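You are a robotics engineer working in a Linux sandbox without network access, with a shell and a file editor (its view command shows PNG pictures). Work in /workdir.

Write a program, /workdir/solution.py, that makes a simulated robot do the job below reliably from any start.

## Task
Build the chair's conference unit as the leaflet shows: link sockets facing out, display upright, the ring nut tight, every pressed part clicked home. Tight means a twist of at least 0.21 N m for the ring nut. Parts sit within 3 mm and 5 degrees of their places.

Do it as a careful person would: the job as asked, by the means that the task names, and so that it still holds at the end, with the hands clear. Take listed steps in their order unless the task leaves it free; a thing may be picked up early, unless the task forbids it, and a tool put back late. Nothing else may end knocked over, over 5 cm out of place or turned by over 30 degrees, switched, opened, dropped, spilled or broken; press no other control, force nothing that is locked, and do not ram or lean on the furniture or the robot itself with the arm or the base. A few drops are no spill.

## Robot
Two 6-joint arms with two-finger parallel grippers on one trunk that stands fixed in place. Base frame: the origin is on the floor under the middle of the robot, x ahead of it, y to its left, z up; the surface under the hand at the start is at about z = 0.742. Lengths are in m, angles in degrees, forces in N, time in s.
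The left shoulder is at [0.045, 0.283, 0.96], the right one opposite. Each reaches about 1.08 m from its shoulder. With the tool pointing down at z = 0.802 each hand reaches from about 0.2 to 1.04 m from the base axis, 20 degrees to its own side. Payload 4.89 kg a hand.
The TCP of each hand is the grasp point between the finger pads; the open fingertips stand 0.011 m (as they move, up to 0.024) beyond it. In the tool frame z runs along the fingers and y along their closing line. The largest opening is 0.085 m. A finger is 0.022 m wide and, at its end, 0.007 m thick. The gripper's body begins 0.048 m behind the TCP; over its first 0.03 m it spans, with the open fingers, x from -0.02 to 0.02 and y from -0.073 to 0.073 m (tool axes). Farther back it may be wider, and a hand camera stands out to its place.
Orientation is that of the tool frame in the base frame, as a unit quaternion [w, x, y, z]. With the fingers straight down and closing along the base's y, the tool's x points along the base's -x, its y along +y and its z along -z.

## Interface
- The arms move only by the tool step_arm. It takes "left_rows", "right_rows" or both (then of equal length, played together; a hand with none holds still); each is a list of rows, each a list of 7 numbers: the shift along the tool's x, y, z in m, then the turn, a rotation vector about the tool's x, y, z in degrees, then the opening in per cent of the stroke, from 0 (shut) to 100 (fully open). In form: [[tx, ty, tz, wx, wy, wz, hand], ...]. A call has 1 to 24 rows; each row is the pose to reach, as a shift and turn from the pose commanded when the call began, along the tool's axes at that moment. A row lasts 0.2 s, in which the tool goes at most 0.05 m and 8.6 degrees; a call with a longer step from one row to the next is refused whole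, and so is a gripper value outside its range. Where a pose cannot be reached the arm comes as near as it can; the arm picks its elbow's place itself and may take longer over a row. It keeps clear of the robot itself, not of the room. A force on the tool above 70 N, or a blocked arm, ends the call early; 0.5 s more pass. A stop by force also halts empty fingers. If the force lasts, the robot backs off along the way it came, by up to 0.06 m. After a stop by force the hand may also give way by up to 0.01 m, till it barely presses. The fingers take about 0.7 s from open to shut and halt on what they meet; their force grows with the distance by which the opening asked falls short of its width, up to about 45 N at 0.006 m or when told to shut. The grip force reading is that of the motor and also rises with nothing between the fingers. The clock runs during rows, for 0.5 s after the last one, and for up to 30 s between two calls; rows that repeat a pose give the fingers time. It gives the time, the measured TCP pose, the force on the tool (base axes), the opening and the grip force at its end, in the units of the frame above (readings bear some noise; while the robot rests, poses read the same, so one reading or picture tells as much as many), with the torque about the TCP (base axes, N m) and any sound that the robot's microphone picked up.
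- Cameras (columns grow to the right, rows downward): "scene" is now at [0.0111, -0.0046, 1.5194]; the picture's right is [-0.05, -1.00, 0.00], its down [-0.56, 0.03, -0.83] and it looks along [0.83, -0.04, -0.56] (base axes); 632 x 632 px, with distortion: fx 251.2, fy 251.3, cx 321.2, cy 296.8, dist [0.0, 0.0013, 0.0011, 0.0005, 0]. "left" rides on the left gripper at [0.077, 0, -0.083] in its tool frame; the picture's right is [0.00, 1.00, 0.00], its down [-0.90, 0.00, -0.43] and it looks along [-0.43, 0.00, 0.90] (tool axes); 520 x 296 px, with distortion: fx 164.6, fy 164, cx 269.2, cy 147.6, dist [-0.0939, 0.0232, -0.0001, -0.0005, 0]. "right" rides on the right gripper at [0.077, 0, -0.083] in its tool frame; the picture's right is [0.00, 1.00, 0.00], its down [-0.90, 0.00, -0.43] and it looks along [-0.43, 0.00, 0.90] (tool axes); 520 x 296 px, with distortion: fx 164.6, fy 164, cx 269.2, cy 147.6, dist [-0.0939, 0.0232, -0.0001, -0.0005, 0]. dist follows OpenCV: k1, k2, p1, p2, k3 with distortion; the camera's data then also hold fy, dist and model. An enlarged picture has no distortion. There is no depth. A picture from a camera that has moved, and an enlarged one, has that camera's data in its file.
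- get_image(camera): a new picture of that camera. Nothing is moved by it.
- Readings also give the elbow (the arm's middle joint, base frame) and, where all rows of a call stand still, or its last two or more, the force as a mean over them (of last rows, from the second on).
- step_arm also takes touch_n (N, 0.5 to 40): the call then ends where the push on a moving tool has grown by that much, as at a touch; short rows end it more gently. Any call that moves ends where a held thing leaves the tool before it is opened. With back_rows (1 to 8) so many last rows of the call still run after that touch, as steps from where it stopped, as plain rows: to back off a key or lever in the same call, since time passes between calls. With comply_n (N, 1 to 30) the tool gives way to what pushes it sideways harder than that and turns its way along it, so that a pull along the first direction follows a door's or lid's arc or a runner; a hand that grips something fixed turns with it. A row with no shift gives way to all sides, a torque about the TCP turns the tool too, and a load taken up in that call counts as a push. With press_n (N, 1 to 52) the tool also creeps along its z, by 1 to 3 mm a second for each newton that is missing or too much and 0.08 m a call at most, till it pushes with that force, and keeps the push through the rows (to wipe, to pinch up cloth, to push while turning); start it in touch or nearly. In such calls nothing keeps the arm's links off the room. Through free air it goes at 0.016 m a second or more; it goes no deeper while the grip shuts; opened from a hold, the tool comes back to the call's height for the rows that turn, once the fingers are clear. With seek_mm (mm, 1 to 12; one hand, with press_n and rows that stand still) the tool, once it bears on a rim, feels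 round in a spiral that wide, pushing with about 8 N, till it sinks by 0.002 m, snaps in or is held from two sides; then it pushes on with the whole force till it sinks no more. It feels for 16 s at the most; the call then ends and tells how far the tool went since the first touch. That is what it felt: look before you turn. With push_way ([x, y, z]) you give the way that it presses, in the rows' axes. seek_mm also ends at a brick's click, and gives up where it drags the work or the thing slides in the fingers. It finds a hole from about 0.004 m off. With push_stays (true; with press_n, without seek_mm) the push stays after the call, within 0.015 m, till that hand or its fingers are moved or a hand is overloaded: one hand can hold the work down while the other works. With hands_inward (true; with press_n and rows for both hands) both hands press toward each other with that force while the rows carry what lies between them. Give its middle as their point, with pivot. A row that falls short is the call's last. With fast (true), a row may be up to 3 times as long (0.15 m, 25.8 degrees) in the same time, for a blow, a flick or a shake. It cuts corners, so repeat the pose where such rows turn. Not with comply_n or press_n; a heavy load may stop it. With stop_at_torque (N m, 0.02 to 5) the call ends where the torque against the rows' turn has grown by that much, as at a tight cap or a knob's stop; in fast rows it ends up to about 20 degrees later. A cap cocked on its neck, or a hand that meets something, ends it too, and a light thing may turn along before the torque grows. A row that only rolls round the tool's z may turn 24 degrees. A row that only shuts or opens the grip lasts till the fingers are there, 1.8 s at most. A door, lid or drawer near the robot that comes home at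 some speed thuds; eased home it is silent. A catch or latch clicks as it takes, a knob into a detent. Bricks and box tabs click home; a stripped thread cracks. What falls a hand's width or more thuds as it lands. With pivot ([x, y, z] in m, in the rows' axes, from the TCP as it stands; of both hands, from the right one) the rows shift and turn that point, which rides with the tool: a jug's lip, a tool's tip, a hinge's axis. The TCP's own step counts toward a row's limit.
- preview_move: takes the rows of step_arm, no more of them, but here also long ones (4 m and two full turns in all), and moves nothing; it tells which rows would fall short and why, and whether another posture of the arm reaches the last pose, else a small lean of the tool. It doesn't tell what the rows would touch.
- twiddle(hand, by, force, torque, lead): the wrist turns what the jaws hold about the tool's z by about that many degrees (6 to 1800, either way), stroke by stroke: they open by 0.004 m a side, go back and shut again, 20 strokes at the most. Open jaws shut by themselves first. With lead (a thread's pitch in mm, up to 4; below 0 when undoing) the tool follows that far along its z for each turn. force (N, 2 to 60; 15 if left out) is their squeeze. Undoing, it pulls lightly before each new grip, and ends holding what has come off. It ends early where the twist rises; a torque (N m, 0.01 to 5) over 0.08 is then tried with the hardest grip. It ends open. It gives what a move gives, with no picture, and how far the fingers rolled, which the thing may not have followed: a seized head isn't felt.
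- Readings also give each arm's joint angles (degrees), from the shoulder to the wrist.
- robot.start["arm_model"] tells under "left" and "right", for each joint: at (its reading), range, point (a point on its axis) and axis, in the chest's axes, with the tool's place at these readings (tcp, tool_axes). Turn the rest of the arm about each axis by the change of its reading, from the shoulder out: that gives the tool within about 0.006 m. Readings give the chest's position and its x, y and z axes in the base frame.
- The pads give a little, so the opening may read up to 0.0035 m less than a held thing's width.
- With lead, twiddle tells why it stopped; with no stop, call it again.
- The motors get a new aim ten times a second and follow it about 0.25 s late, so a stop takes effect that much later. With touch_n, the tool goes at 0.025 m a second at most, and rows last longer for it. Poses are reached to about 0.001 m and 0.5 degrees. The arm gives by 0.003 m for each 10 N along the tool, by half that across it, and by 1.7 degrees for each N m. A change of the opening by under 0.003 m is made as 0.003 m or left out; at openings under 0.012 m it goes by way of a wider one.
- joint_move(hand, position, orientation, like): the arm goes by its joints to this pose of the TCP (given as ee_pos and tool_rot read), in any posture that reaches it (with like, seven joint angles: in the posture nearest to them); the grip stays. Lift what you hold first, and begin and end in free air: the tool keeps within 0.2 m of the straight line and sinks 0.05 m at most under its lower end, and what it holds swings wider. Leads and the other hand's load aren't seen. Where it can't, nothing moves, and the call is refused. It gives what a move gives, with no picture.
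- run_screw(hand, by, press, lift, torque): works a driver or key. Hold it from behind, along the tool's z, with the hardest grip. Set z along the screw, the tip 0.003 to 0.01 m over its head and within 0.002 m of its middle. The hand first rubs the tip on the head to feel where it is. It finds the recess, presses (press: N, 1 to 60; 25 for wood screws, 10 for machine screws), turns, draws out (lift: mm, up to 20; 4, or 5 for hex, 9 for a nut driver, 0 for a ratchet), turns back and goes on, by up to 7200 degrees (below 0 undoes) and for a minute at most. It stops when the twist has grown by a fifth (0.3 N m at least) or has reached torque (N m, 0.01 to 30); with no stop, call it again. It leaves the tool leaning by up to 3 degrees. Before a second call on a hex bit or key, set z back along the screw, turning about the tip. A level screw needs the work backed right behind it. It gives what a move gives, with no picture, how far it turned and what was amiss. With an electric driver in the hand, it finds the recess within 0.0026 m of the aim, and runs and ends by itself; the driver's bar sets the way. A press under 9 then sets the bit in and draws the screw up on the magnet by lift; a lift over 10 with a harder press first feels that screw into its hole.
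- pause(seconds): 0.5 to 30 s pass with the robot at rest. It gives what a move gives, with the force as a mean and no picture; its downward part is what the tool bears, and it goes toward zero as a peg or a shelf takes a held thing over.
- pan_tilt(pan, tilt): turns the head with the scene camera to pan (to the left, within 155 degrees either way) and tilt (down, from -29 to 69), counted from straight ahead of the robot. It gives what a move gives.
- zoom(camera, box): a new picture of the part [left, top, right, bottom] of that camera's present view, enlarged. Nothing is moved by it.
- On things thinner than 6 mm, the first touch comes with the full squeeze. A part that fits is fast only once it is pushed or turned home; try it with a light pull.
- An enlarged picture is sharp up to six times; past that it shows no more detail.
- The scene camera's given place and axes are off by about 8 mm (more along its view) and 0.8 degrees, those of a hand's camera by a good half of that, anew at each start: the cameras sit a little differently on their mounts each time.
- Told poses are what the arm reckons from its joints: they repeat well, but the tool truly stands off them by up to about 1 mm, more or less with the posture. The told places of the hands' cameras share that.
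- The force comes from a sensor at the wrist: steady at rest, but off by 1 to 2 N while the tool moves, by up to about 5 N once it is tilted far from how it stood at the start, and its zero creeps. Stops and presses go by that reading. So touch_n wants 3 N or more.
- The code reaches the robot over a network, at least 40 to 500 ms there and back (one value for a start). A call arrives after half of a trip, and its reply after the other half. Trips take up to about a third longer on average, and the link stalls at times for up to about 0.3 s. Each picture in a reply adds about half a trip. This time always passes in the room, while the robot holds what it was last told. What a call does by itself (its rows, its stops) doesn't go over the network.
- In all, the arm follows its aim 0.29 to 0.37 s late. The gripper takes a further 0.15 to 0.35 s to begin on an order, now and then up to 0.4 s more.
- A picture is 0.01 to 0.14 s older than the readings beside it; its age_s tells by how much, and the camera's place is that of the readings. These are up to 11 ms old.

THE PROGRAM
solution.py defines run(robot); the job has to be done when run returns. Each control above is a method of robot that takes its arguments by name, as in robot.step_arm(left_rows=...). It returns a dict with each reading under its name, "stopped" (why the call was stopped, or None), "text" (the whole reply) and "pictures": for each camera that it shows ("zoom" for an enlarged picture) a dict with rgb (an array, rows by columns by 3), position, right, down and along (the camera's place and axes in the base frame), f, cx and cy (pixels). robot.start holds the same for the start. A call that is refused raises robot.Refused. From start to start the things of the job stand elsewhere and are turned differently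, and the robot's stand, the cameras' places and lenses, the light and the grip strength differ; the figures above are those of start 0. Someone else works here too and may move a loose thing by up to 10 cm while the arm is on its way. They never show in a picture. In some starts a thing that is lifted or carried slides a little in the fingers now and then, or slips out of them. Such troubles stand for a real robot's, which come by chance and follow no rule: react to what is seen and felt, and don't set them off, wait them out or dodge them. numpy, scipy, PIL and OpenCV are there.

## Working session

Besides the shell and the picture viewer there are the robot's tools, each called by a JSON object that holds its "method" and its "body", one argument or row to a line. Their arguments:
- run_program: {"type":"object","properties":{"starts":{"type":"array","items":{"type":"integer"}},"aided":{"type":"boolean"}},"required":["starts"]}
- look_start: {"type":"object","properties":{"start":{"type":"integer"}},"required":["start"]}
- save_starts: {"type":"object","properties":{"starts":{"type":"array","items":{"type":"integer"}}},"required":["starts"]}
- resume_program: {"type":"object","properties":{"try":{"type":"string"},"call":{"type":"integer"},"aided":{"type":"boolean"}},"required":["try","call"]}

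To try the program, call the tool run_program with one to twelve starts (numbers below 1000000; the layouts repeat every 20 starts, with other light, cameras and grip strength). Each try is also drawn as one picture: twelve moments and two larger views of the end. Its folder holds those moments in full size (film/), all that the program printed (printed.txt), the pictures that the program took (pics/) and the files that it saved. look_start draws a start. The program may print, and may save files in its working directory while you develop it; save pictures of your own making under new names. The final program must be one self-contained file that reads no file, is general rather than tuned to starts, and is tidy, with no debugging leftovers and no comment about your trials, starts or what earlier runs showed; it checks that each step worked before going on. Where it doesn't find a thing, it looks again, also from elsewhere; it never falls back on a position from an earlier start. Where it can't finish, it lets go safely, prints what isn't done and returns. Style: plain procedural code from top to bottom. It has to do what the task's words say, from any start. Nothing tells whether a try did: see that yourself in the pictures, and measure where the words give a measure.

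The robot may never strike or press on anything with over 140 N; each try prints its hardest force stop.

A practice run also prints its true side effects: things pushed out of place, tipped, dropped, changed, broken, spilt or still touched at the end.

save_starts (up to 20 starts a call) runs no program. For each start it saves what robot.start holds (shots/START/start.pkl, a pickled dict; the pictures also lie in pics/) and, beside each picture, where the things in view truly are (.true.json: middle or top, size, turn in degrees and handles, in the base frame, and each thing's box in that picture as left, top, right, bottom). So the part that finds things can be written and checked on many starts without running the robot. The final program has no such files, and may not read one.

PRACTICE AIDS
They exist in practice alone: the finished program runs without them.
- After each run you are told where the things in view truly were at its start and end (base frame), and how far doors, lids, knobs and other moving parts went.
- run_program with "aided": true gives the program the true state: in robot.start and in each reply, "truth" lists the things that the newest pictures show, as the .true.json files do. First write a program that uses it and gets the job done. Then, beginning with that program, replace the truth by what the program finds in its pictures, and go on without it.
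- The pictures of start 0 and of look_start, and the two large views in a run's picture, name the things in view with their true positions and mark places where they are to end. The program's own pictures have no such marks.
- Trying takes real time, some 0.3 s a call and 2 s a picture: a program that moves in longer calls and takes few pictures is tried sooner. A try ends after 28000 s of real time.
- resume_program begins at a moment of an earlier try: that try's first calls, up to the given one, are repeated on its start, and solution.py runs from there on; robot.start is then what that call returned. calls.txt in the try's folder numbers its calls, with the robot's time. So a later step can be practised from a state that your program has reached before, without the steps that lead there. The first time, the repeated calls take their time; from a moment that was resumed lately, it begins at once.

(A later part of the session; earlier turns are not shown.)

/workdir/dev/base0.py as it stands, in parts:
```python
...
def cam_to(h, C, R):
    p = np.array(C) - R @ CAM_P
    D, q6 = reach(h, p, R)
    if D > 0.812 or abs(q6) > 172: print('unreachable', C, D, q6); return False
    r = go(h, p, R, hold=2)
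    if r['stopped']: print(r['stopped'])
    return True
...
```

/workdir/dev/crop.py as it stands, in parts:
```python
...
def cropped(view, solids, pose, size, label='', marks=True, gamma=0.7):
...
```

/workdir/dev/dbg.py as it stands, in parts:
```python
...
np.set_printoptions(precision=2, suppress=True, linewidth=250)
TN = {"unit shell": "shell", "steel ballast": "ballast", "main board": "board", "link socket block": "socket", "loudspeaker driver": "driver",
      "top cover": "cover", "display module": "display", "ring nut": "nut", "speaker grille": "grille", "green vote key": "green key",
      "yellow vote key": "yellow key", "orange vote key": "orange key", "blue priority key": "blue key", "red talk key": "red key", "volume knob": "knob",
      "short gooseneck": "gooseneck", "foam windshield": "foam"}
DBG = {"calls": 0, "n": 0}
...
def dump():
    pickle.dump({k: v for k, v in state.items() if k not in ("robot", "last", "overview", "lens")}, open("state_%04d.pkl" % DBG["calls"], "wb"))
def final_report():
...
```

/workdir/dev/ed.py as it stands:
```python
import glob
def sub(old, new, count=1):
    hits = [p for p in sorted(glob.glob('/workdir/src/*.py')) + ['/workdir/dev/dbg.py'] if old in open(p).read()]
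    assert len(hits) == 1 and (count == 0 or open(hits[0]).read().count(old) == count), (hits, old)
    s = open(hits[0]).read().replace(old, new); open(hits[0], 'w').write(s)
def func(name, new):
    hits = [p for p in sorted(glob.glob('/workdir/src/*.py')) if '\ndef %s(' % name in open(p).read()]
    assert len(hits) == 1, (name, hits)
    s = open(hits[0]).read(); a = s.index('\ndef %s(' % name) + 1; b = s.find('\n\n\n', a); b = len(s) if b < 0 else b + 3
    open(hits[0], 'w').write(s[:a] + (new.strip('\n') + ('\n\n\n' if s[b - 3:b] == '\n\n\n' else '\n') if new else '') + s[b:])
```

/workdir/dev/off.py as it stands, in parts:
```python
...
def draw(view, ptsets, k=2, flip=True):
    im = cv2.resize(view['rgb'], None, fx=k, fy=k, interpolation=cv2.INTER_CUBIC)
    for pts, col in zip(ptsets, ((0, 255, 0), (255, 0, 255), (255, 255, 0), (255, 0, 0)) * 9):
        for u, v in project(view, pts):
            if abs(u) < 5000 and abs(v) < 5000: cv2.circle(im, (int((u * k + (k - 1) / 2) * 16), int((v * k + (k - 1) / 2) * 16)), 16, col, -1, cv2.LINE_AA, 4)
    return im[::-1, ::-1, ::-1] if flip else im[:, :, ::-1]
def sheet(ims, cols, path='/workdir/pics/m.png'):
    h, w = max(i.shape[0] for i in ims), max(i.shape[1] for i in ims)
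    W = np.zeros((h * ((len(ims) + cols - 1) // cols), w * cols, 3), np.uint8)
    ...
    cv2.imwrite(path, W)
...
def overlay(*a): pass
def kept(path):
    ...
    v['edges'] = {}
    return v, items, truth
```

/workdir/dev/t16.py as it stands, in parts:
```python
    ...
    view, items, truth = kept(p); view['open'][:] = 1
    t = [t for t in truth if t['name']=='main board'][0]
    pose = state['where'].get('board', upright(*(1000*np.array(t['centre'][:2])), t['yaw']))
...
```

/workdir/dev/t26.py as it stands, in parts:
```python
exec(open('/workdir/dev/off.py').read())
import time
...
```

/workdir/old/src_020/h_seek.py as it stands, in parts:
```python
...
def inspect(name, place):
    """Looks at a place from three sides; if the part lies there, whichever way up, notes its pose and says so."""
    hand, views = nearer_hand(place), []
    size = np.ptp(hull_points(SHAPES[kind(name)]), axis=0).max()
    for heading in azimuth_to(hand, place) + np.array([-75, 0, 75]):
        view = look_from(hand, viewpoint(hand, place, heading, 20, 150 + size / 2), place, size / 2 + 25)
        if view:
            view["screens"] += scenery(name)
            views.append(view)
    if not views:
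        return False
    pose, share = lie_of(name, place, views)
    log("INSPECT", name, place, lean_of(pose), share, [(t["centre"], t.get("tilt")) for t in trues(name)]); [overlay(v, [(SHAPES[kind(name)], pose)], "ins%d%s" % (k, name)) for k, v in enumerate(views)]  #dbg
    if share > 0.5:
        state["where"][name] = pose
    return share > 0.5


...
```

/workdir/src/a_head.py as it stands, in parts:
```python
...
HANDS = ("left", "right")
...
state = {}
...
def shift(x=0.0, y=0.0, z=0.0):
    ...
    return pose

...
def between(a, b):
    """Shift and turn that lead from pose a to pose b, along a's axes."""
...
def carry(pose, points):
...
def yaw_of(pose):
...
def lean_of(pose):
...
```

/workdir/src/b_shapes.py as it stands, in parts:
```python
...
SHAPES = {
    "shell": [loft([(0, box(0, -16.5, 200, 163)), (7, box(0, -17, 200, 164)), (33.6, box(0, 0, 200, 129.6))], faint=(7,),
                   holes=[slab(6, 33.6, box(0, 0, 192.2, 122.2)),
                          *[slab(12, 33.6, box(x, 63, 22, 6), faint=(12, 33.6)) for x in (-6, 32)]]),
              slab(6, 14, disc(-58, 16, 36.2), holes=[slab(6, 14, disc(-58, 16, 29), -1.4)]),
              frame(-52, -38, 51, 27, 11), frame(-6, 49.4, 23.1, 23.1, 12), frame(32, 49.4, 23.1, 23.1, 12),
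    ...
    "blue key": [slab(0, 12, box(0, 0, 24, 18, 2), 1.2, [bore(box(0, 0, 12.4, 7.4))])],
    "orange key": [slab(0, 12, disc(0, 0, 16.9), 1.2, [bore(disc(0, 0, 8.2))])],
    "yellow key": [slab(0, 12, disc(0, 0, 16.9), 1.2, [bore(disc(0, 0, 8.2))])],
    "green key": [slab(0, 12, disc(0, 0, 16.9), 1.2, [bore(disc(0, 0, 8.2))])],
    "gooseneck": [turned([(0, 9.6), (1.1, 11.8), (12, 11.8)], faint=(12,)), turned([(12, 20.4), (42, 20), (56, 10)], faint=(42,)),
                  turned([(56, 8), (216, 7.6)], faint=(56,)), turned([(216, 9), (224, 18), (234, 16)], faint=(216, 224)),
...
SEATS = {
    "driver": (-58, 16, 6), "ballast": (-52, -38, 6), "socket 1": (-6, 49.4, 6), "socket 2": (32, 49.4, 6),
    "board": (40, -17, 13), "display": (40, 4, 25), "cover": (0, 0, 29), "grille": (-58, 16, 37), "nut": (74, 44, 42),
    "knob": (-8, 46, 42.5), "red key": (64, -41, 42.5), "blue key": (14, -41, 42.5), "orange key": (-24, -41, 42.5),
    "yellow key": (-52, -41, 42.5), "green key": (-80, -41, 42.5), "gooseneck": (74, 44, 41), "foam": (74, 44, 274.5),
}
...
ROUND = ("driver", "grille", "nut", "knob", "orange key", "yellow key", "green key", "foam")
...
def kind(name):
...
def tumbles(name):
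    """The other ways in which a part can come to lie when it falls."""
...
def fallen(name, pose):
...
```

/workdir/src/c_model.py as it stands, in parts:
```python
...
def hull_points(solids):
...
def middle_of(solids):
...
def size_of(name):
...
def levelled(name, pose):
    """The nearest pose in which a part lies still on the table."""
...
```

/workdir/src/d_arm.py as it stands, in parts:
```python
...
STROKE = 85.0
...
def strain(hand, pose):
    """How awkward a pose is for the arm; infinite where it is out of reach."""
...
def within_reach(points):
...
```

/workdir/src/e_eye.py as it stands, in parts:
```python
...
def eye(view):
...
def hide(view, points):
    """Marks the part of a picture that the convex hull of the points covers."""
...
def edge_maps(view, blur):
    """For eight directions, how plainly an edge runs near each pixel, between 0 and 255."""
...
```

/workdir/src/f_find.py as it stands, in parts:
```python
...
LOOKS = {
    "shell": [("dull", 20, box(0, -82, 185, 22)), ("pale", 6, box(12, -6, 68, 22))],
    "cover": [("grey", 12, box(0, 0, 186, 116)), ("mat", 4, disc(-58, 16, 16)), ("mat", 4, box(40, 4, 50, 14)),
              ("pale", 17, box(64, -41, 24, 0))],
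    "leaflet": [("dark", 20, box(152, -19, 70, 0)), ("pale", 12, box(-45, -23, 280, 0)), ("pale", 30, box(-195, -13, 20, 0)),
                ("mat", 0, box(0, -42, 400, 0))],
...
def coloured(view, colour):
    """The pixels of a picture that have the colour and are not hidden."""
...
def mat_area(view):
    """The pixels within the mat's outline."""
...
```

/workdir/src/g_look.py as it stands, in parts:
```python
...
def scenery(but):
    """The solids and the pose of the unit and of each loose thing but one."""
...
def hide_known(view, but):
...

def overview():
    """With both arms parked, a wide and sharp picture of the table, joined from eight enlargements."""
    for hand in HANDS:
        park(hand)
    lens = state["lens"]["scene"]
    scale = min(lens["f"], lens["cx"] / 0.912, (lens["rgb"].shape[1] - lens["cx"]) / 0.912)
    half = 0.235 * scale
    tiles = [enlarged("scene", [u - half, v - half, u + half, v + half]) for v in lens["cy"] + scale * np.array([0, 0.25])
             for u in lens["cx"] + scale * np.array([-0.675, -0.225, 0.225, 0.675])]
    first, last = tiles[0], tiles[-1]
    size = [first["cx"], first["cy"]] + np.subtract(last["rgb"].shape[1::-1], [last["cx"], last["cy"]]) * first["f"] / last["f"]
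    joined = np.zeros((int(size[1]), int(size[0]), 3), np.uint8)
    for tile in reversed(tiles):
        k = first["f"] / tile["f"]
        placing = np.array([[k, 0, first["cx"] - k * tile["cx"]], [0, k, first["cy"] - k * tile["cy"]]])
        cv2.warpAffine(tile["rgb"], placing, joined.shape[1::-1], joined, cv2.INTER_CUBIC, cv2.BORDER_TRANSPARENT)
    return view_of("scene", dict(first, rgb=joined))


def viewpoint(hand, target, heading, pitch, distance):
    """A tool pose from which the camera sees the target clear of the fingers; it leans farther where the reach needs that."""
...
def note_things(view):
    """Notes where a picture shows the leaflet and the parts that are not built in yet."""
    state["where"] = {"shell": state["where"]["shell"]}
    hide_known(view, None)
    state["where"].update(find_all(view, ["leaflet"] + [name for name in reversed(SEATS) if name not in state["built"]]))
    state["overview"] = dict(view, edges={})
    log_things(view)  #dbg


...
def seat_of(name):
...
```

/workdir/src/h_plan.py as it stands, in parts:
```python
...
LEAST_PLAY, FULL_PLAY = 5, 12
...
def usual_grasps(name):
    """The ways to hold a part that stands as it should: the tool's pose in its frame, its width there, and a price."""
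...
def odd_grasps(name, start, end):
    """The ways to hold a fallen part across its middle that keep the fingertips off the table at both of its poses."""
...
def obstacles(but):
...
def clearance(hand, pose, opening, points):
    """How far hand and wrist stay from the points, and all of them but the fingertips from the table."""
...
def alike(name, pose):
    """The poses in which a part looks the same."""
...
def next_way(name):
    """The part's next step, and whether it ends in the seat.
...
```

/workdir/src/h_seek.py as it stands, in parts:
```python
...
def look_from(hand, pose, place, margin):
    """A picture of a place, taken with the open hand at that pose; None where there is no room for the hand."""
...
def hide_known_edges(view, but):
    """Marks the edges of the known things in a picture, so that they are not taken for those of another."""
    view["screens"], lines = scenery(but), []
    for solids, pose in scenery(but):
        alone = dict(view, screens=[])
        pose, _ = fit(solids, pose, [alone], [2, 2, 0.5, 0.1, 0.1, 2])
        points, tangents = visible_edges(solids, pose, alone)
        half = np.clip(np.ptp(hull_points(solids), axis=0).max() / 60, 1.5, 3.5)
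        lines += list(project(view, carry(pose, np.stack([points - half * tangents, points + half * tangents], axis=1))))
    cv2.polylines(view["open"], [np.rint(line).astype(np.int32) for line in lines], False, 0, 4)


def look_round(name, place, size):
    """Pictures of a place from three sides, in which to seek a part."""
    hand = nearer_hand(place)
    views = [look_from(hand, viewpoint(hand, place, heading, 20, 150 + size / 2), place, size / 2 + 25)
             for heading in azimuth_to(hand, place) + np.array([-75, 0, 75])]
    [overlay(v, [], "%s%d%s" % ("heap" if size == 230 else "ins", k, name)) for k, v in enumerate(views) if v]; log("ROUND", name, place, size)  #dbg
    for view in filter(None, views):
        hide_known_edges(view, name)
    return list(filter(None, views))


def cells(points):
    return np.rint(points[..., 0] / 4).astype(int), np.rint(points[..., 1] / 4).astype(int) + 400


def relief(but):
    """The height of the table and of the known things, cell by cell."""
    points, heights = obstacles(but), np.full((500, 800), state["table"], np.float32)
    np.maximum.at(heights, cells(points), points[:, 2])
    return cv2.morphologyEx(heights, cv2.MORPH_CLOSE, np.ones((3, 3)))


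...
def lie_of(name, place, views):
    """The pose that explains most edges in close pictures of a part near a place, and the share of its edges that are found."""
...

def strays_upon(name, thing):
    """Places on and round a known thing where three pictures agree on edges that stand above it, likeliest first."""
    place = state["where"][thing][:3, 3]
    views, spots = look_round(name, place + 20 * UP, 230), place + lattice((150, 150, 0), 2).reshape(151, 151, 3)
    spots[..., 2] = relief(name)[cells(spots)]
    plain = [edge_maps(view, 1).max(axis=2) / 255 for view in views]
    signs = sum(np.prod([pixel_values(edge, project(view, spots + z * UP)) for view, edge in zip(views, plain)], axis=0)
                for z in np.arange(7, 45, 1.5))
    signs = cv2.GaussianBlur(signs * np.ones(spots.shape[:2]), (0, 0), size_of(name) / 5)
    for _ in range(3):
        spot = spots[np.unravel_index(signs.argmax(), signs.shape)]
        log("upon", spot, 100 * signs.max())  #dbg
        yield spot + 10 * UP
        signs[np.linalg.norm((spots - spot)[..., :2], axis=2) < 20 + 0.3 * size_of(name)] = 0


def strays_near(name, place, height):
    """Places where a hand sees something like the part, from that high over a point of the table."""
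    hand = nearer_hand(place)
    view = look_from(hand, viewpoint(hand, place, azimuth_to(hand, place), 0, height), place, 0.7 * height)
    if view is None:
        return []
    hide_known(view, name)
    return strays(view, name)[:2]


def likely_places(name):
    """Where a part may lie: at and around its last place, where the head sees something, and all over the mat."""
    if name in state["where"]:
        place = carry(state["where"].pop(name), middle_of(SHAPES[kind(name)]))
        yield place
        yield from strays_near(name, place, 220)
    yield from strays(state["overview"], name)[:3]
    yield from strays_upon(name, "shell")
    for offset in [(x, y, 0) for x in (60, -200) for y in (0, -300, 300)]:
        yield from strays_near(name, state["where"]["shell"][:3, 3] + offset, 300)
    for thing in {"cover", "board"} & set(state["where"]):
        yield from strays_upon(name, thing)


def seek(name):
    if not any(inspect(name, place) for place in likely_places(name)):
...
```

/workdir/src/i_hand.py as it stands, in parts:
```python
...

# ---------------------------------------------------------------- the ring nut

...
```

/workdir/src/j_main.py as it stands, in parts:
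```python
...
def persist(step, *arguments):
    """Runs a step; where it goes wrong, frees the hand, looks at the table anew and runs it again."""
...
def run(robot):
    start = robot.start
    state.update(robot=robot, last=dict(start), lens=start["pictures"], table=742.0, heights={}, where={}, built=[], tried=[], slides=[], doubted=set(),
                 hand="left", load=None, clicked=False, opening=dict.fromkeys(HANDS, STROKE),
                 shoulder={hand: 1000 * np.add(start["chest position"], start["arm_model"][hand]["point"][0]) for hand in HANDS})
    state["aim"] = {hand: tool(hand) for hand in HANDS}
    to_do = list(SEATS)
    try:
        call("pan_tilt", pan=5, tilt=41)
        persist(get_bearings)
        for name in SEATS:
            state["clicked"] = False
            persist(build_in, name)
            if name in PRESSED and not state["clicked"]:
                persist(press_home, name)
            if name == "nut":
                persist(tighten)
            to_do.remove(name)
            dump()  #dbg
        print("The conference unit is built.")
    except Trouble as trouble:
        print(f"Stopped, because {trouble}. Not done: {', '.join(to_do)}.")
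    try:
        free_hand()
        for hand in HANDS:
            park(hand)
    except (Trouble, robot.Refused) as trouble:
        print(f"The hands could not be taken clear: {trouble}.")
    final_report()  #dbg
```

```bash
cd /workdir; for d in runs/021_*; do echo "== $d"; grep -h "upon\|lies\|INSPECT\|TROUBLE" $d/log.txt | awk '/purpose/{n=0; t=0} /TROUBLE/{t++} t==1' | grep -B2 -A0 "INSPECT\|purpose" | grep -v "^--" | awk '/INSPECT/{ if (up) print l "\n" $0; up=0; next } /lies/{l=$0; next} /upon/{up=1} {print}' | cut -c13-200 | head -19; done
```

```text
== runs/021_start20
TROUBLE dropped socket 1 on purpose
upon [1004.2   -31.44  742.14] 377.88
lies [(72, 795, 0.6, 6), (90, 758, 0.18, -8), (90, 758, 0.16, -9), (90, 753, 0.2, -9)]
INSPECT socket 1 [1004.2   -31.44  752.14] [1005.75  -21.99  798.52] 72.21 0.60 [([0.841, 0.012, 0.758], 180), ([0.85, -0.329, 0.752], 0)]
TROUBLE dropped cover on purpose
== runs/021_start21
TROUBLE the views of the shell do not agree
TROUBLE dropped socket 1 on purpose
upon [1074.71   75.43  750.72] 369.39
lies [(35, 756, 0.71, 39), (65, 750, 0.62, 25), (144, 779, 0.6, 21), (33, 758, 0.62, 21)]
INSPECT socket 1 [1074.71   75.43  760.72] [1078.3    76.57  766.28] 34.53 0.71 [([0.983, -0.183, 0.752], 0), ([0.929, 0.073, 0.759], 90)]
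== runs/021_start22
TROUBLE dropped ballast on purpose
upon [998.81 167.14 742.8 ] 103.33
lies [(0, 743, 0.44, -15), (0, 743, 0.44, -15), (90, 756, 0.4, -34), (90, 756, 0.39, -37)]
INSPECT ballast [998.81 167.14 752.8 ] [1014.5   179.25  753.69] 0.08 0.44 [([0.838, 0.067, 0.761], 90)]
upon [998.81 131.14 742.8 ] 70.92
lies [(90, 756, 0.31, -66), (90, 756, 0.3, -68), (0, 743, 0.3, -73), (0, 743, 0.3, -73)]
INSPECT ballast [998.81 131.14 752.8 ] [1016.78  147.62  755.82] 89.99 0.31 [([0.838, 0.067, 0.761], 90)]
upon [992.81 201.14 742.8 ] 64.80
lies [(0, 743, 0.4, -22), (0, 743, 0.4, -22), (90, 756, 0.4, -30), (90, 756, 0.4, -30)]
INSPECT ballast [992.81 201.14 752.8 ] [1010.39  206.76  753.68] 0.01 0.40 [([0.838, 0.067, 0.761], 90)]
upon [803.73 380.34 742.8 ] 78.87
lies [(90, 767, 0.16, -114), (90, 767, 0.15, -121), (90, 756, 0.18, -124), (90, 756, 0.18, -124)]
INSPECT ballast [803.73 380.34 752.8 ] [796.63 395.31 766.66] 90.13 0.16 [([0.838, 0.067, 0.761], 90)]
upon [799.73 416.34 742.8 ] 74.31
lies [(90, 756, 0.19, -122), (90, 756, 0.18, -125), (90, 767, 0.13, -129), (90, 767, 0.13, -130)]
INSPECT ballast [799.73 416.34 752.8 ] [797.4  425.21 755.74] 90.04 0.19 [([0.838, 0.067, 0.761], 90)]
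upon [809.73 346.34 742.8 ] 70.80
lies [(90, 756, 0.46, -11), (90, 756, 0.44, -18), (0, 743, 0.19, -102), (0, 743, 0.19, -102)]
INSPECT ballast [809.73 346.34 752.8 ] [829.67 366.65 755.71] 90.06 0.46 [([0.838, 0.067, 0.761], 90)]
== runs/021_start24
TROUBLE dropped socket 2 on purpose
upon [1008.38    4.63  742.48] 330.74
lies [(27, 754, 0.61, 14), (90, 753, 0.51, 3), (90, 759, 0.31, -18), (180, 763, 0.41, -18)]
INSPECT socket 2 [1008.38    4.63  752.48] [1023.05  -12.62  764.41] 26.90 0.61 [([0.925, 0.073, 0.806], 0), ([0.922, 0.157, 0.758], 0)]
== runs/021_start25
TROUBLE the driver is not rightly in the fingers
TROUBLE dropped socket 2 on purpose
upon [830.44  67.62 745.26] 71.65
lies [(1, 749, 0.79, 48), (0, 750, 0.74, 40), (179, 770, 0.75, 38), (180, 770, 0.62, 20)]
INSPECT socket 2 [830.44  67.62 755.26] [844.66  79.26 759.42] 1.01 0.79 [([0.844, 0.079, 0.758], 0), ([0.874, 0.098, 0.758], 0)]
TROUBLE dropped grille on purpose
upon [823.08  53.65 780.79] 58.02
lies [(11, 786, 0.94, 187), (11, 786, 0.94, 187), (10, 786, 0.9, 169), (10, 786, 0.9, 169)]
INSPECT grille [823.08  53.65 790.79] [838.46  41.43 793.16] 10.72 0.94 [([0.838, 0.041, 0.792], 11)]
TROUBLE dropped blue key on purpose
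upon [739.16  83.25 762.34] 83.48
lies [(90, 751, 0.0, 0), (90, 751, 0.0, 0), (90, 754, 0.33, -11), (180, 754, 0.0, -15)]
INSPECT blue key [739.16  83.25 772.34] [749.16  79.25 751.43] 90.00 0.00 [([0.838, 0.036, 0.787], 0)]
upon [741.16 111.25 762.44] 70.09
lies [(90, 751, 0.0, 0), (90, 751, 0.0, 0), (90, 754, 0.3, -10), (180, 754, 0.0, -13)]
INSPECT blue key [741.16 111.25 772.44] [751.16 111.25 751.43] 90.00 0.00 [([0.838, 0.036, 0.787], 0)]
upon [835.16 147.25 793.37] 64.87
lies [(0, 742, 0.0, 0), (0, 742, 0.0, 0), (90, 751, 0.0, 0), (90, 751, 0.0, 0)]
INSPECT blue key [835.16 147.25 803.37] [835.16 147.25 748.45] 0.00 0.00 [([0.838, 0.036, 0.787], 0)]
== runs/021_start26
TROUBLE dropped driver on purpose
upon [872.16  76.14 745.2 ] 71.43
lies [(25, 754, 0.9, 64), (27, 754, 0.88, 59), (0, 742, 0.16, -97), (0, 742, 0.16, -97)]
INSPECT driver [872.16  76.14 755.2 ] [896.62 102.22 767.54] 25.06 0.90 [([0.897, 0.102, 0.767], 25)]
TROUBLE dropped board on purpose
== runs/021_start27
TROUBLE dropped ballast on purpose
upon [957.71 421.38 742.7 ] 155.35
lies [(0, 743, 0.36, -23), (0, 743, 0.36, -23), (90, 756, 0.35, -34), (90, 756, 0.33, -39)]
INSPECT ballast [957.71 421.38 752.7 ] [972.08 426.07 753.69] 0.02 0.36 [([0.829, 0.365, 0.759], 0)]
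upon [971.71 387.38 742.7 ] 119.94
lies [(0, 743, 0.34, -25), (0, 743, 0.34, -25), (90, 756, 0.33, -37), (90, 756, 0.32, -39)]
INSPECT ballast [971.71 387.38 752.7 ] [982.45 400.53 753.67] 0.03 0.34 [([0.829, 0.365, 0.759], 0)]
upon [791.99 600.94 742.7 ] 87.35
lies [(90, 767, 0.2, -93), (90, 767, 0.19, -97), (90, 756, 0.19, -98), (90, 756, 0.19, -99)]
INSPECT ballast [791.99 600.94 752.7 ] [780.54 611.57 766.68] 90.07 0.20 [([0.829, 0.365, 0.759], 0)]
upon [777.99 684.94 742.7 ] 67.96
lies [(90, 756, 0.18, -95), (90, 756, 0.18, -95), (0, 743, 0.18, -100), (0, 743, 0.18, -100)]
INSPECT ballast [777.99 684.94 752.7 ] [777.2  680.56 755.67] 90.02 0.18 [([0.829, 0.365, 0.759], 0)]
upon [805.99 568.94 742.7 ] 57.25
lies [(90, 756, 0.23, -74), (90, 756, 0.22, -77), (90, 767, 0.16, -92), (0, 743, 0.22, -92)]
INSPECT ballast [805.99 568.94 752.7 ] [804.54 559.51 755.67] 89.98 0.23 [([0.829, 0.365, 0.759], 0)]
upon [777.97 686.79 742.7 ] 136.10
lies [(90, 756, 0.16, -93), (90, 756, 0.13, -100), (0, 743, 0.11, -122), (0, 743, 0.11, -122)]
INSPECT ballast [777.97 686.79 752.7 ] [775.65 680.22 755.68] 90.00 0.16 [([0.829, 0.365, 0.759], 0)]
== runs/021_start29
TROUBLE dropped driver on purpose
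upon [1053.24  -54.95  759.72] 215.11
lies [(65, 754, 0.16, -43), (0, 741, 0.31, -52), (0, 741, 0.31, -52), (180, 772, 0.25, -76)]
INSPECT driver [1053.24  -54.95  769.72] [1064.85  -52.71  760.07] 64.99 0.16 [([0.92, 0.071, 0.772], 166)]
upon [1027.24  -76.95  741.51] 152.76
lies [(65, 754, 0.29, -49), (0, 741, 0.26, -71), (0, 741, 0.26, -71), (180, 772, 0.24, -79)]
INSPECT driver [1027.24  -76.95  751.51] [1044.56  -93.24  760.15] 64.92 0.29 [([0.92, 0.071, 0.772], 166)]
upon [1053.24   13.05  741.51] 145.96
lies [(65, 754, 0.41, -30), (180, 772, 0.38, -37), (180, 772, 0.38, -37), (65, 754, 0.34, -74)]
INSPECT driver [1053.24   13.05  751.51] [1067.16   11.47  760.07] 65.06 0.41 [([0.92, 0.071, 0.772], 166)]
upon [1120.73  205.21  740.88] 227.74
lies [(180, 771, 0.48, -6), (180, 771, 0.48, -6), (65, 753, 0.39, -39), (65, 753, 0.37, -40)]
INSPECT driver [1120.73  205.21  750.88] [1130.49  202.37  756.07] 179.94 0.48 [([0.92, 0.071, 0.772], 166)]
upon [1100.73  177.21  740.88] 143.27
lies [(31, 737, 0.61, 29), (0, 741, 0.3, -67), (0, 741, 0.3, -67), (65, 753, 0.28, -75)]
INSPECT driver [1100.73  177.21  750.88] [1127.67  203.92  749.94] 31.08 0.61 [([0.92, 0.071, 0.772], 166)]
```

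```bash
cd /workdir && cat > dev/t27.py <<'EOF'
# offline: first three "heap" views after each drop
exec(open('/workdir/dev/off.py').read())
import re, os
TN = {"steel ballast": "ballast", "main board": "board", "link socket block": "socket", "loudspeaker driver": "driver", "top cover": "cover", "display module": "display", "ring nut": "nut", "speaker grille": "grille", "green vote key": "green key", "yellow vote key": "yellow key", "orange vote key": "orange key", "blue priority key": "blue key", "red talk key": "red key", "volume knob": "knob", "short gooseneck": "gooseneck", "foam windshield": "foam"}
def cases(dirs):
    for d in dirs:
        seen = set()
        for p in sorted(glob.glob(d + '/v_*heap1*')):
            tag = p.split('heap1')[1][:-4]
            if tag in seen: continue
            seen.add(tag); name = [n for n in SEATS if n.replace(' ', '') == tag][0]
            got = [kept(q) for q in sorted(glob.glob(p.replace('heap1', 'heap?')))]
            ts = [t for t in got[-1][2] if TN.get(t['name']) == kind(name) and all(np.linalg.norm(1000 * np.array(t['centre']) - carry(seat_of(b), middle_of(SHAPES[kind(b)]))) > 5 for b in state['built'])]
            t = min(ts, key=lambda t: np.linalg.norm(1000 * np.array(t['centre']) - state['where']['shell'][:3, 3]), default={'centre': [0, 0, 0]})
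            yield d[-7:], name, [g[0] for g in got], 1000 * np.array(t['centre']), t.get('tilt')
if sys.argv[0].endswith('t27.py'):
    ims = []
    for d, name, views, c, tilt in cases(sys.argv[1:]):
        print(d, name, c, tilt)
        for v in views:
            hide_known_edges(v, name)
            e = edge_maps(v, 1).max(axis=2)
            rgb = v['rgb'].copy(); rgb[e > 90] = (255, 0, 0)
            ims.append(draw(dict(v, rgb=rgb), [c[None]], 1))
    sheet(ims, 3)
EOF
export OMP_NUM_THREADS=1 OPENBLAS_NUM_THREADS=1; python3 dev/t27.py runs/021_start25 runs/021_start22
```

```text
start25 socket 2 [844.  79. 758.] 0
start25 grille [838.  41. 792.] 11
start25 blue key [838.  36. 787.] 0
start22 ballast [838.  67. 761.] 90
```

View /workdir/pics/m.png

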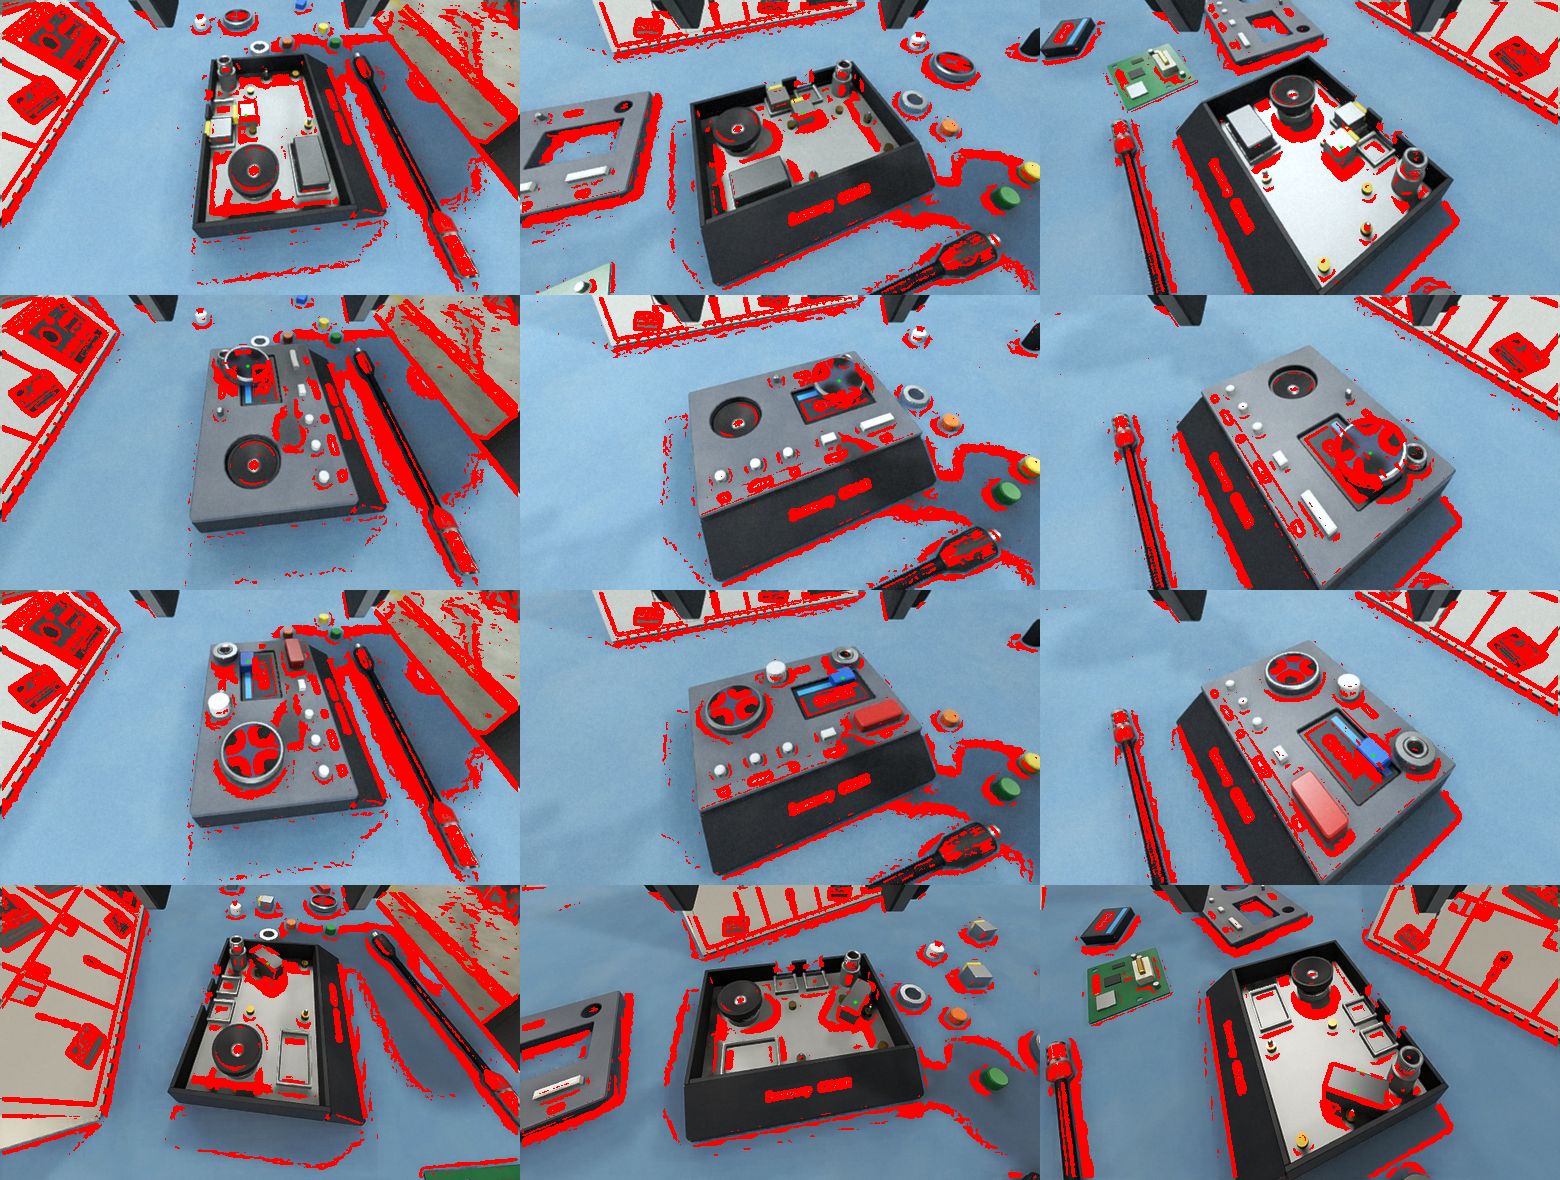

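```bash
cd /workdir && for d in runs/021_*; do echo "== $d"; grep -h "lies\|INSPECT\|TROUBLE" $d/log.txt | grep -B2 "no hand" | grep -v "^--\|TROUBLE" | cut -c1-190 | head -${N:-12} | paste - - | awk '{$2=""; print}' | cut -c1-260; done; cat > dev/t28.py <<'EOF'
# offline: planning for a found pose (v_*lie*.pkl)
exec(open('/workdir/dev/off.py').read())
import os, time
for p in sys.argv[1:]:
    d = os.path.dirname(p); n = int(p.split('v_')[1][:4])
    ov = [q for q in sorted(glob.glob(d + '/v_*things.pkl')) if int(q.split('v_')[1][:4]) <= n][-1]
    state['overview'] = kept(ov)[0]
    view, items, truth = kept(p); state['tried'] = []
    tag = p.split('lie')[1][:-4]; name = [n for n in SEATS if n.replace(' ', '') == tag][0]
    pose = state['where'][name] = items[0][1]
    flat = levelled(name, pose)
    print(p[-32:], name, 'in unit', between(state['where']['shell'], pose), 'lean', round(lean_of(pose)), round(lean_of(flat)))
    g = (usual_grasps(name) if not fallen(name, flat) else []) + (odd_grasps(name, pose, flat) if tumbles(name) else [])
    pts = obstacles(name)
    res = sorted([(round(float(clearance(h, q @ x, min(w + LEAST_PLAY, STROKE), pts)), 1), round(float(strain(h, shift(z=32) @ q @ x)), 1), h[0], k, round(w), round(180 - lean_of(q @ x))) for h in HANDS for k, (x, w, _) in enumerate(g) for q in alike(name, pose)[::3]])[::-1]
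    print('  grasps', len(g), [r for r in res if r[1] < 99][:4], 'unreachable', [r for r in res if r[1] > 99][:2])
    t = time.time()
    try:
        way, to_seat = next_way(name); print('  OK', way['hand'], way['number'], round(way['width']), round(way['cost'], 1), to_seat, round(time.time() - t))
    except Trouble as e: print('  ', e)
EOF
```

```text
== runs/021_start20
135  lies [(72, 795, 0.6, 6), (90, 758, 0.18, -8), (90, 758, 0.16, -9), (90, 753, 0.2, -9)] 135 253.7 INSPECT socket 1 [1004.2 -31.44 752.14] [1005.75 -21.99 798.52] 72.21 0.60 [([0.841, 0.012, 0.758], 180), ([0.85, -0.329, 0.752], 0)]
163  lies [(163, 808, 0.71, 13), (163, 808, 0.67, 9), (90, 799, 0.61, 5), (90, 758, 0.17, -9)] 163 340.8 INSPECT socket 1 [1004.19 -31.43 752.14] [1004.62 -21.31 797.92] 162.89 0.71 [([0.841, 0.012, 0.758], 180), ([0.85, -0.329, 0.752], 0)]
192  lies [(108, 801, 0.6, 7), (90, 753, 0.18, -9), (90, 758, 0.17, -9), (90, 758, 0.15, -9)] 192 429.6 INSPECT socket 1 [1004.2 -31.43 752.14] [1004.8 -23.62 797.99] 108.29 0.60 [([0.841, 0.012, 0.758], 180), ([0.85, -0.329, 0.752], 0)]
458  lies [(49, 717, 0.65, 53), (0, 743, 0.18, -397), (0, 743, 0.15, -460)] 458 1115.0 INSPECT cover [926.38 160.29 752.14] [1058.19 67.7 724.99] 49.08 0.65 [([0.866, 0.092, 0.786], 4)]
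476  lies [(49, 718, 0.64, 49), (47, 680, 0.62, 42), (0, 743, 0.19, -377), (0, 743, 0.18, -424)] 476 1182.1 INSPECT cover [926.42 160.34 752.14] [1057.19 67.23 725.94] 48.62 0.64 [([0.866, 0.092, 0.786], 4)]
494  lies [(46, 675, 0.7, 74), (44, 713, 0.61, 46), (0, 743, 0.19, -377), (0, 743, 0.15, -455)] 494 1248.8 INSPECT cover [926.34 160.38 752.14] [1087.83 14.52 683.75] 46.43 0.70 [([0.866, 0.092, 0.786], 4)]
== runs/021_start21
188  lies [(35, 756, 0.71, 39), (65, 750, 0.62, 25), (144, 779, 0.6, 21), (33, 758, 0.62, 21)] 188 322.8 INSPECT socket 1 [1074.71 75.43 760.72] [1078.3 76.57 766.28] 34.53 0.71 [([0.983, -0.183, 0.752], 0), ([0.929, 0.073, 0.759], 90)]
216  lies [(37, 757, 0.67, 33), (35, 758, 0.64, 27), (63, 763, 0.61, 23), (143, 779, 0.61, 22)] 216 403.9 INSPECT socket 1 [1074.71 75.53 760.72] [1076.98 76.24 766.16] 37.16 0.67 [([0.983, -0.183, 0.752], 0), ([0.929, 0.073, 0.759], 90)]
243  lies [(35, 758, 0.7, 37), (36, 757, 0.66, 30), (117, 771, 0.64, 26), (145, 779, 0.62, 25)] 243 483.2 INSPECT socket 1 [1074.71 75.53 760.72] [1076.95 76.85 766.17] 35.16 0.70 [([0.983, -0.183, 0.752], 0), ([0.929, 0.073, 0.759], 90)]
271  lies [(36, 757, 0.66, 30), (117, 771, 0.63, 24), (145, 779, 0.61, 21), (90, 753, 0.54, 7)] 271 563.9 INSPECT socket 1 [1074.71 75.53 760.72] [1076.97 76.37 766.28] 35.80 0.66 [([0.983, -0.183, 0.752], 0), ([0.929, 0.073, 0.759], 90)]
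298  lies [(35, 756, 0.75, 48), (34, 758, 0.67, 31), (119, 772, 0.63, 26), (31, 758, 0.63, 21)] 298 642.3 INSPECT socket 1 [1076.71 75.53 760.72] [1078.19 75.36 766.24] 34.91 0.75 [([0.983, -0.183, 0.752], 0), ([0.929, 0.073, 0.759], 90)]
== runs/021_start22
== runs/021_start24
156  lies [(27, 754, 0.61, 14), (90, 753, 0.51, 3), (90, 759, 0.31, -18), (180, 763, 0.41, -18)] 156 297.1 INSPECT socket 2 [1008.38 4.63 752.48] [1023.05 -12.62 764.41] 26.90 0.61 [([0.925, 0.073, 0.806], 0), ([0.922, 0.157, 0.758], 0)]
186  lies [(150, 778, 0.68, 29), (28, 755, 0.62, 20), (91, 776, 0.68, 16), (62, 768, 0.64, 15)] 186 388.9 INSPECT socket 2 [1010.4 6.63 752.48] [1024.07 -13.02 770.9 ] 149.90 0.68 [([0.925, 0.073, 0.806], 0), ([0.922, 0.157, 0.758], 0)]
214  lies [(28, 755, 0.64, 23), (117, 779, 0.69, 23), (90, 753, 0.46, -9), (90, 758, 0.3, -18)] 214 476.9 INSPECT socket 2 [1008.39 4.63 752.48] [1021.44 -11.31 764.88] 27.61 0.64 [([0.925, 0.073, 0.806], 0), ([0.922, 0.157, 0.758], 0)]
242  lies [(28, 756, 0.66, 27), (40, 763, 0.61, 20), (30, 760, 0.61, 15), (118, 779, 0.62, 15)] 242 564.8 INSPECT socket 2 [1008.39 4.63 752.48] [1020.39 -9.6 765.9 ] 28.47 0.66 [([0.925, 0.073, 0.806], 0), ([0.922, 0.157, 0.758], 0)]
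270  lies [(32, 755, 0.6, 18), (90, 753, 0.46, -8), (90, 758, 0.3, -18), (180, 763, 0.4, -20)] 270 651.4 INSPECT socket 2 [1008.4 4.63 752.48] [1017.44 -2.02 764.56] 31.71 0.60 [([0.925, 0.073, 0.806], 0), ([0.922, 0.157, 0.758], 0)]
== runs/021_start25
== runs/021_start26
243  lies [(46, 743, 0.74, 57), (0, 742, 0.16, -362), (0, 742, 0.13, -485)] 243 548.3 INSPECT board [975.16 58.43 751.84] [1028.05 -14.89 748.66] 45.74 0.74 [([0.903, 0.067, 0.787], 2)]
262  lies [(46, 743, 0.72, 49), (0, 742, 0.16, -357), (0, 742, 0.12, -490)] 262 618.5 INSPECT board [975.15 58.45 751.84] [1028.73 -8.03 748.67] 45.54 0.72 [([0.903, 0.067, 0.787], 2)]
282  lies [(46, 741, 0.78, 56), (0, 742, 0.14, -391), (0, 742, 0.14, -462)] 282 690.9 INSPECT board [975.13 58.38 751.84] [1031.74 -4.74 747.39] 46.05 0.78 [([0.903, 0.067, 0.787], 2)]
301  lies [(45, 742, 0.7, 44), (46, 718, 0.64, 41), (0, 742, 0.12, -399), (0, 742, 0.12, -487)] 301 761.4 INSPECT board [975.02 58.17 751.84] [1030.08 -6.98 747.9 ] 45.33 0.70 [([0.903, 0.067, 0.787], 2)]
322  lies [(45, 742, 0.71, 59), (0, 742, 0.15, -368), (0, 742, 0.11, -496)] 322 835.4 INSPECT board [975. 58.06 751.84] [1031.44 5.77 748.44] 45.14 0.71 [([0.903, 0.067, 0.787], 2)]
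== runs/021_start27
462  lies [(120, 747, 0.61, 14), (0, 743, 0.35, -25), (0, 743, 0.35, -25), (90, 756, 0.36, -30)] 462 1725.9 INSPECT ballast [957.8 419.36 752.7 ] [970.83 431.38 742.01] 119.68 0.61 [([0.829, 0.365, 0.759], 0)]
== runs/021_start29
148  lies [(31, 737, 0.61, 29), (0, 741, 0.3, -67), (0, 741, 0.3, -67), (65, 753, 0.28, -75)] 148 458.9 INSPECT driver [1100.73 177.21 750.88] [1127.67 203.92 749.94] 31.08 0.61 [([0.92, 0.071, 0.772], 166)]
176  lies [(49, 795, 0.65, 17), (46, 794, 0.63, 14), (65, 754, 0.38, -29), (0, 742, 0.19, -47)] 176 554.5 INSPECT driver [1039.24 -122.94 750.88] [1045.24 -100.61 804.6 ] 49.09 0.65 [([0.92, 0.071, 0.772], 166)]
339  lies [(20, 783, 0.7, 18), (0, 741, 0.17, -50), (0, 741, 0.17, -50), (65, 754, 0.31, -50)] 339 1230.5 INSPECT driver [1035.24 -122.95 750.88] [1055.4 -107.14 797.24] 20.27 0.70 [([0.92, 0.071, 0.772], 166)]
418  lies [(36, 735, 0.64, 33), (180, 771, 0.45, -17), (180, 771, 0.45, -17), (65, 753, 0.38, -40)] 418 1535.0 INSPECT driver [1120.73 205.2 750.88] [1131.02 207.08 747.65] 35.56 0.64 [([0.92, 0.071, 0.772], 166)]
```

```bash
cd /workdir && cat > /tmp/e.py <<'EOF'
exec(open('/workdir/dev/ed.py').read())
func('strays', '')
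func('strays_upon', '''
def unlike_mat(view):
    """The open pixels within the mat's outline that do not show the mat."""
    return cv2.erode(mat_area(view), np.ones((15, 15))) & cv2.erode(view["open"], np.ones((7, 7))) & (1 - coloured(view, "mat"))


def changed(view, before):
    """The open pixels that show neither the mat nor what an earlier picture from the same pose did."""
    low, high = (spread(before, np.ones((5, 5))) for spread in (cv2.erode, cv2.dilate))
    differs = ((view["smooth"] < 0.9 * low - 5) | (view["smooth"] > 1.1 * high + 5)).any(axis=2).astype(np.uint8)
    differs = cv2.morphologyEx(differs & view["open"] & (1 - coloured(view, "mat")), cv2.MORPH_OPEN, np.ones((2, 2)))
    return cv2.morphologyEx(differs, cv2.MORPH_CLOSE, np.ones((11, 11)))


def strays(view, name, marked):
    """Places where patches of the marked pixels have about the part's size and colours, likeliest first."""
    count, labels, sizes, centres = cv2.connectedComponentsWithStats(cv2.morphologyEx(marked, cv2.MORPH_OPEN, np.ones((3, 3))))
    alike = np.max([coloured(view, colour) for colour, _, _ in LOOKS[kind(name)]], axis=0)
    girth = np.prod(np.ptp(hull_points(SHAPES[kind(name)]), axis=0)) ** (1 / 3)
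    heights, depths, found = relief(name), np.arange(100, 1600, 2), []
    for k in range(1, count):
        ray = carry(eye(view), depths[:, None] * np.r_[(centres[k] - view["centre"]) / view["f"], 1])
        hit = np.argmax(ray[:, 2] < heights[cells(ray)] + 10)
        ratio = np.sqrt(sizes[k, cv2.CC_STAT_AREA]) * depths[hit] / view["f"] / girth
        found.append(((0.3 + alike[labels == k].mean()) * min(ratio, 1 / ratio) ** 2 * (hit > 0), ray[hit]))
    log("strays", sorted([(round(float(score), 2), place.round().tolist()) for score, place in found if score > 0.05])[::-1][:6])  #dbg
    return [place for score, place in sorted(found, key=lambda entry: -entry[0]) if score > 0.12 and within_reach(place)][:3]


def unit_from_above(hand):
    middle = carry(state["where"]["shell"], [0, -10, 20])
    distance = 470 if "gooseneck" in state["built"] else 230
    return look_from(hand, viewpoint(hand, middle, yaw_of(state["where"]["shell"]) + 90, -6, distance), middle, 115)


def remember_unit():
    """Keeps a picture of the unit, against which a part that falls on it will stand out."""
    state["portrait"] = unit_from_above(state["hand"])
    if state["portrait"]: overlay(state["portrait"], [], "before")  #dbg


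def strays_on_unit(name):
    view = state["portrait"] and unit_from_above(state["portrait"]["camera"])
    if view: overlay(view, [], "after" + name)  #dbg
    return strays(view, name, changed(view, state["portrait"]["smooth"])) if view else []
''')
sub('return strays(view, name)[:2]', 'return strays(view, name, unlike_mat(view))')
func('likely_places', '''
def likely_places(name):
    """Where a part may lie: at its last place, on the unit, where the head sees something new, and all over the mat."""
    middle, view = middle_of(SHAPES[kind(name)]), state["overview"]
    if name in state["where"]:
        place = carry(state["where"].pop(name), middle)
        yield place
        yield from strays_near(name, place, 220)
    yield from strays_on_unit(name)
    yield from strays(view, name, unlike_mat(view))
    yield from strays(view, name, view["changed"])
    for offset in [(x, y, 0) for x in (60, -200) for y in (0, -300, 300)]:
        yield from strays_near(name, state["where"]["shell"][:3, 3] + offset, 300)
    yield carry(seat_of(name), middle)
''')
sub('''    hide_known(view, None)
''', '''    hide_known(view, None)
    view["changed"] = changed(view, state.setdefault("first sight", view["smooth"]))
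''')
sub('''    view["screens"], lines = scenery(but), []
''', '''    view["screens"], lines = scenery(but), []
    if "leaflet" in state["where"]:
        hide(view, carry(state["where"]["leaflet"] @ shift(y=-8), hull_points(SHAPES["leaflet"])))
''')
sub('''    return np.rint(points[..., 0] / 4).astype(int), np.rint(points[..., 1] / 4).astype(int) + 400''',
    '''    return tuple(np.clip(np.rint(points[..., k] / 4).astype(int) + 400, 0, 799) for k in (0, 1))''')
sub('np.full((500, 800)', 'np.full((800, 800)')
sub('''"%s%d%s" % ("heap" if size == 230 else "ins", k, name)''', '''"ins%d%s" % (k, name)''')
sub('''            state["clicked"] = False
            persist(build_in, name)''', '''            persist(remember_unit)
            state["clicked"] = False
            persist(build_in, name)''')
sub('("robot", "last", "overview", "lens")', '("robot", "last", "overview", "lens", "first sight")')
EOF
python3 /tmp/e.py; cat > dev/t29.py <<'EOF'
# offline: lie_of on the inspections whose place is near the true part.  t29.py dirs
exec(open('/workdir/dev/t27.py').read().split('def cases')[0])
import time
def inspections(dirs, near=True, most=1):
    for d in dirs:
        seen = []
        for line in open(d + '/log.txt'):
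            m = re.match(r'\s*(\d+) +\S+ ROUND (.*) \[(.*)\]', line)
            if not m: continue
            name, place = m[2], np.array(m[3].split(), float)
            got = [kept(q) for q in sorted(glob.glob(d + '/v_%04d_ins?*' % int(m[1])))]
            if not got: continue
            ts = [t for g in got for t in g[2] or [] if TN.get(t['name']) == kind(name) and all(np.linalg.norm(1000 * np.array(t['centre']) - carry(seat_of(b), middle_of(SHAPES[kind(b)]))) > 5 for b in state['built'] if kind(b) == kind(name))]
            t = min(ts, key=lambda t: np.linalg.norm(1000 * np.array(t['centre']) - place), default={'centre': [0, 0, 0]})
            c = 1000 * np.array(t['centre'])
            if (np.linalg.norm((c - place)[:2]) < 25 + 0.4 * size_of(name)) == near and seen.count(name) < most:
                seen.append(name)
                if os.environ.get('ONLY', name) in name: yield d[-11:] + ':' + m[1], name, place, [g[0] for g in got], c, t.get('tilt')
if sys.argv[0].endswith('t29.py'):
    exec(open('/workdir/dev/crop.py').read().split("\n", 2)[2])
    def log(*a): print('   ', *a)
    ims = []
    for d, name, place, views, c, tilt in inspections(sys.argv[1:], not os.environ.get('FAR'), int(os.environ.get('MOST', 1))):
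        t = time.time()
        for v in views: hide_known_edges(v, name)
        pose, share = lie_of(name, place, views)
        print(d, name, 'place off', place - c, 'err', carry(pose, middle_of(SHAPES[kind(name)])) - c, 'lean', round(lean_of(pose)), tilt, 'share %.2f' % share, '%.0f s' % (time.time() - t))
        ims += [cropped(v, SHAPES[kind(name)], pose, 250, d) for v in views]
    sheet(ims, 6)
EOF
export OMP_NUM_THREADS=1 OPENBLAS_NUM_THREADS=1; python3 -m cProfile -o /tmp/prof dev/t29.py runs/021_start2{0,5,6,7,9} ; python3 -c "
import pstats; pstats.Stats('/tmp/prof').sort_stats('cumtime').print_stats(22)" | tail -26 | cut -c1-120
```

```text
Still running in the background as job /tmp/bash_jobs.1000/9495d06631a8 (pid 4823).
```

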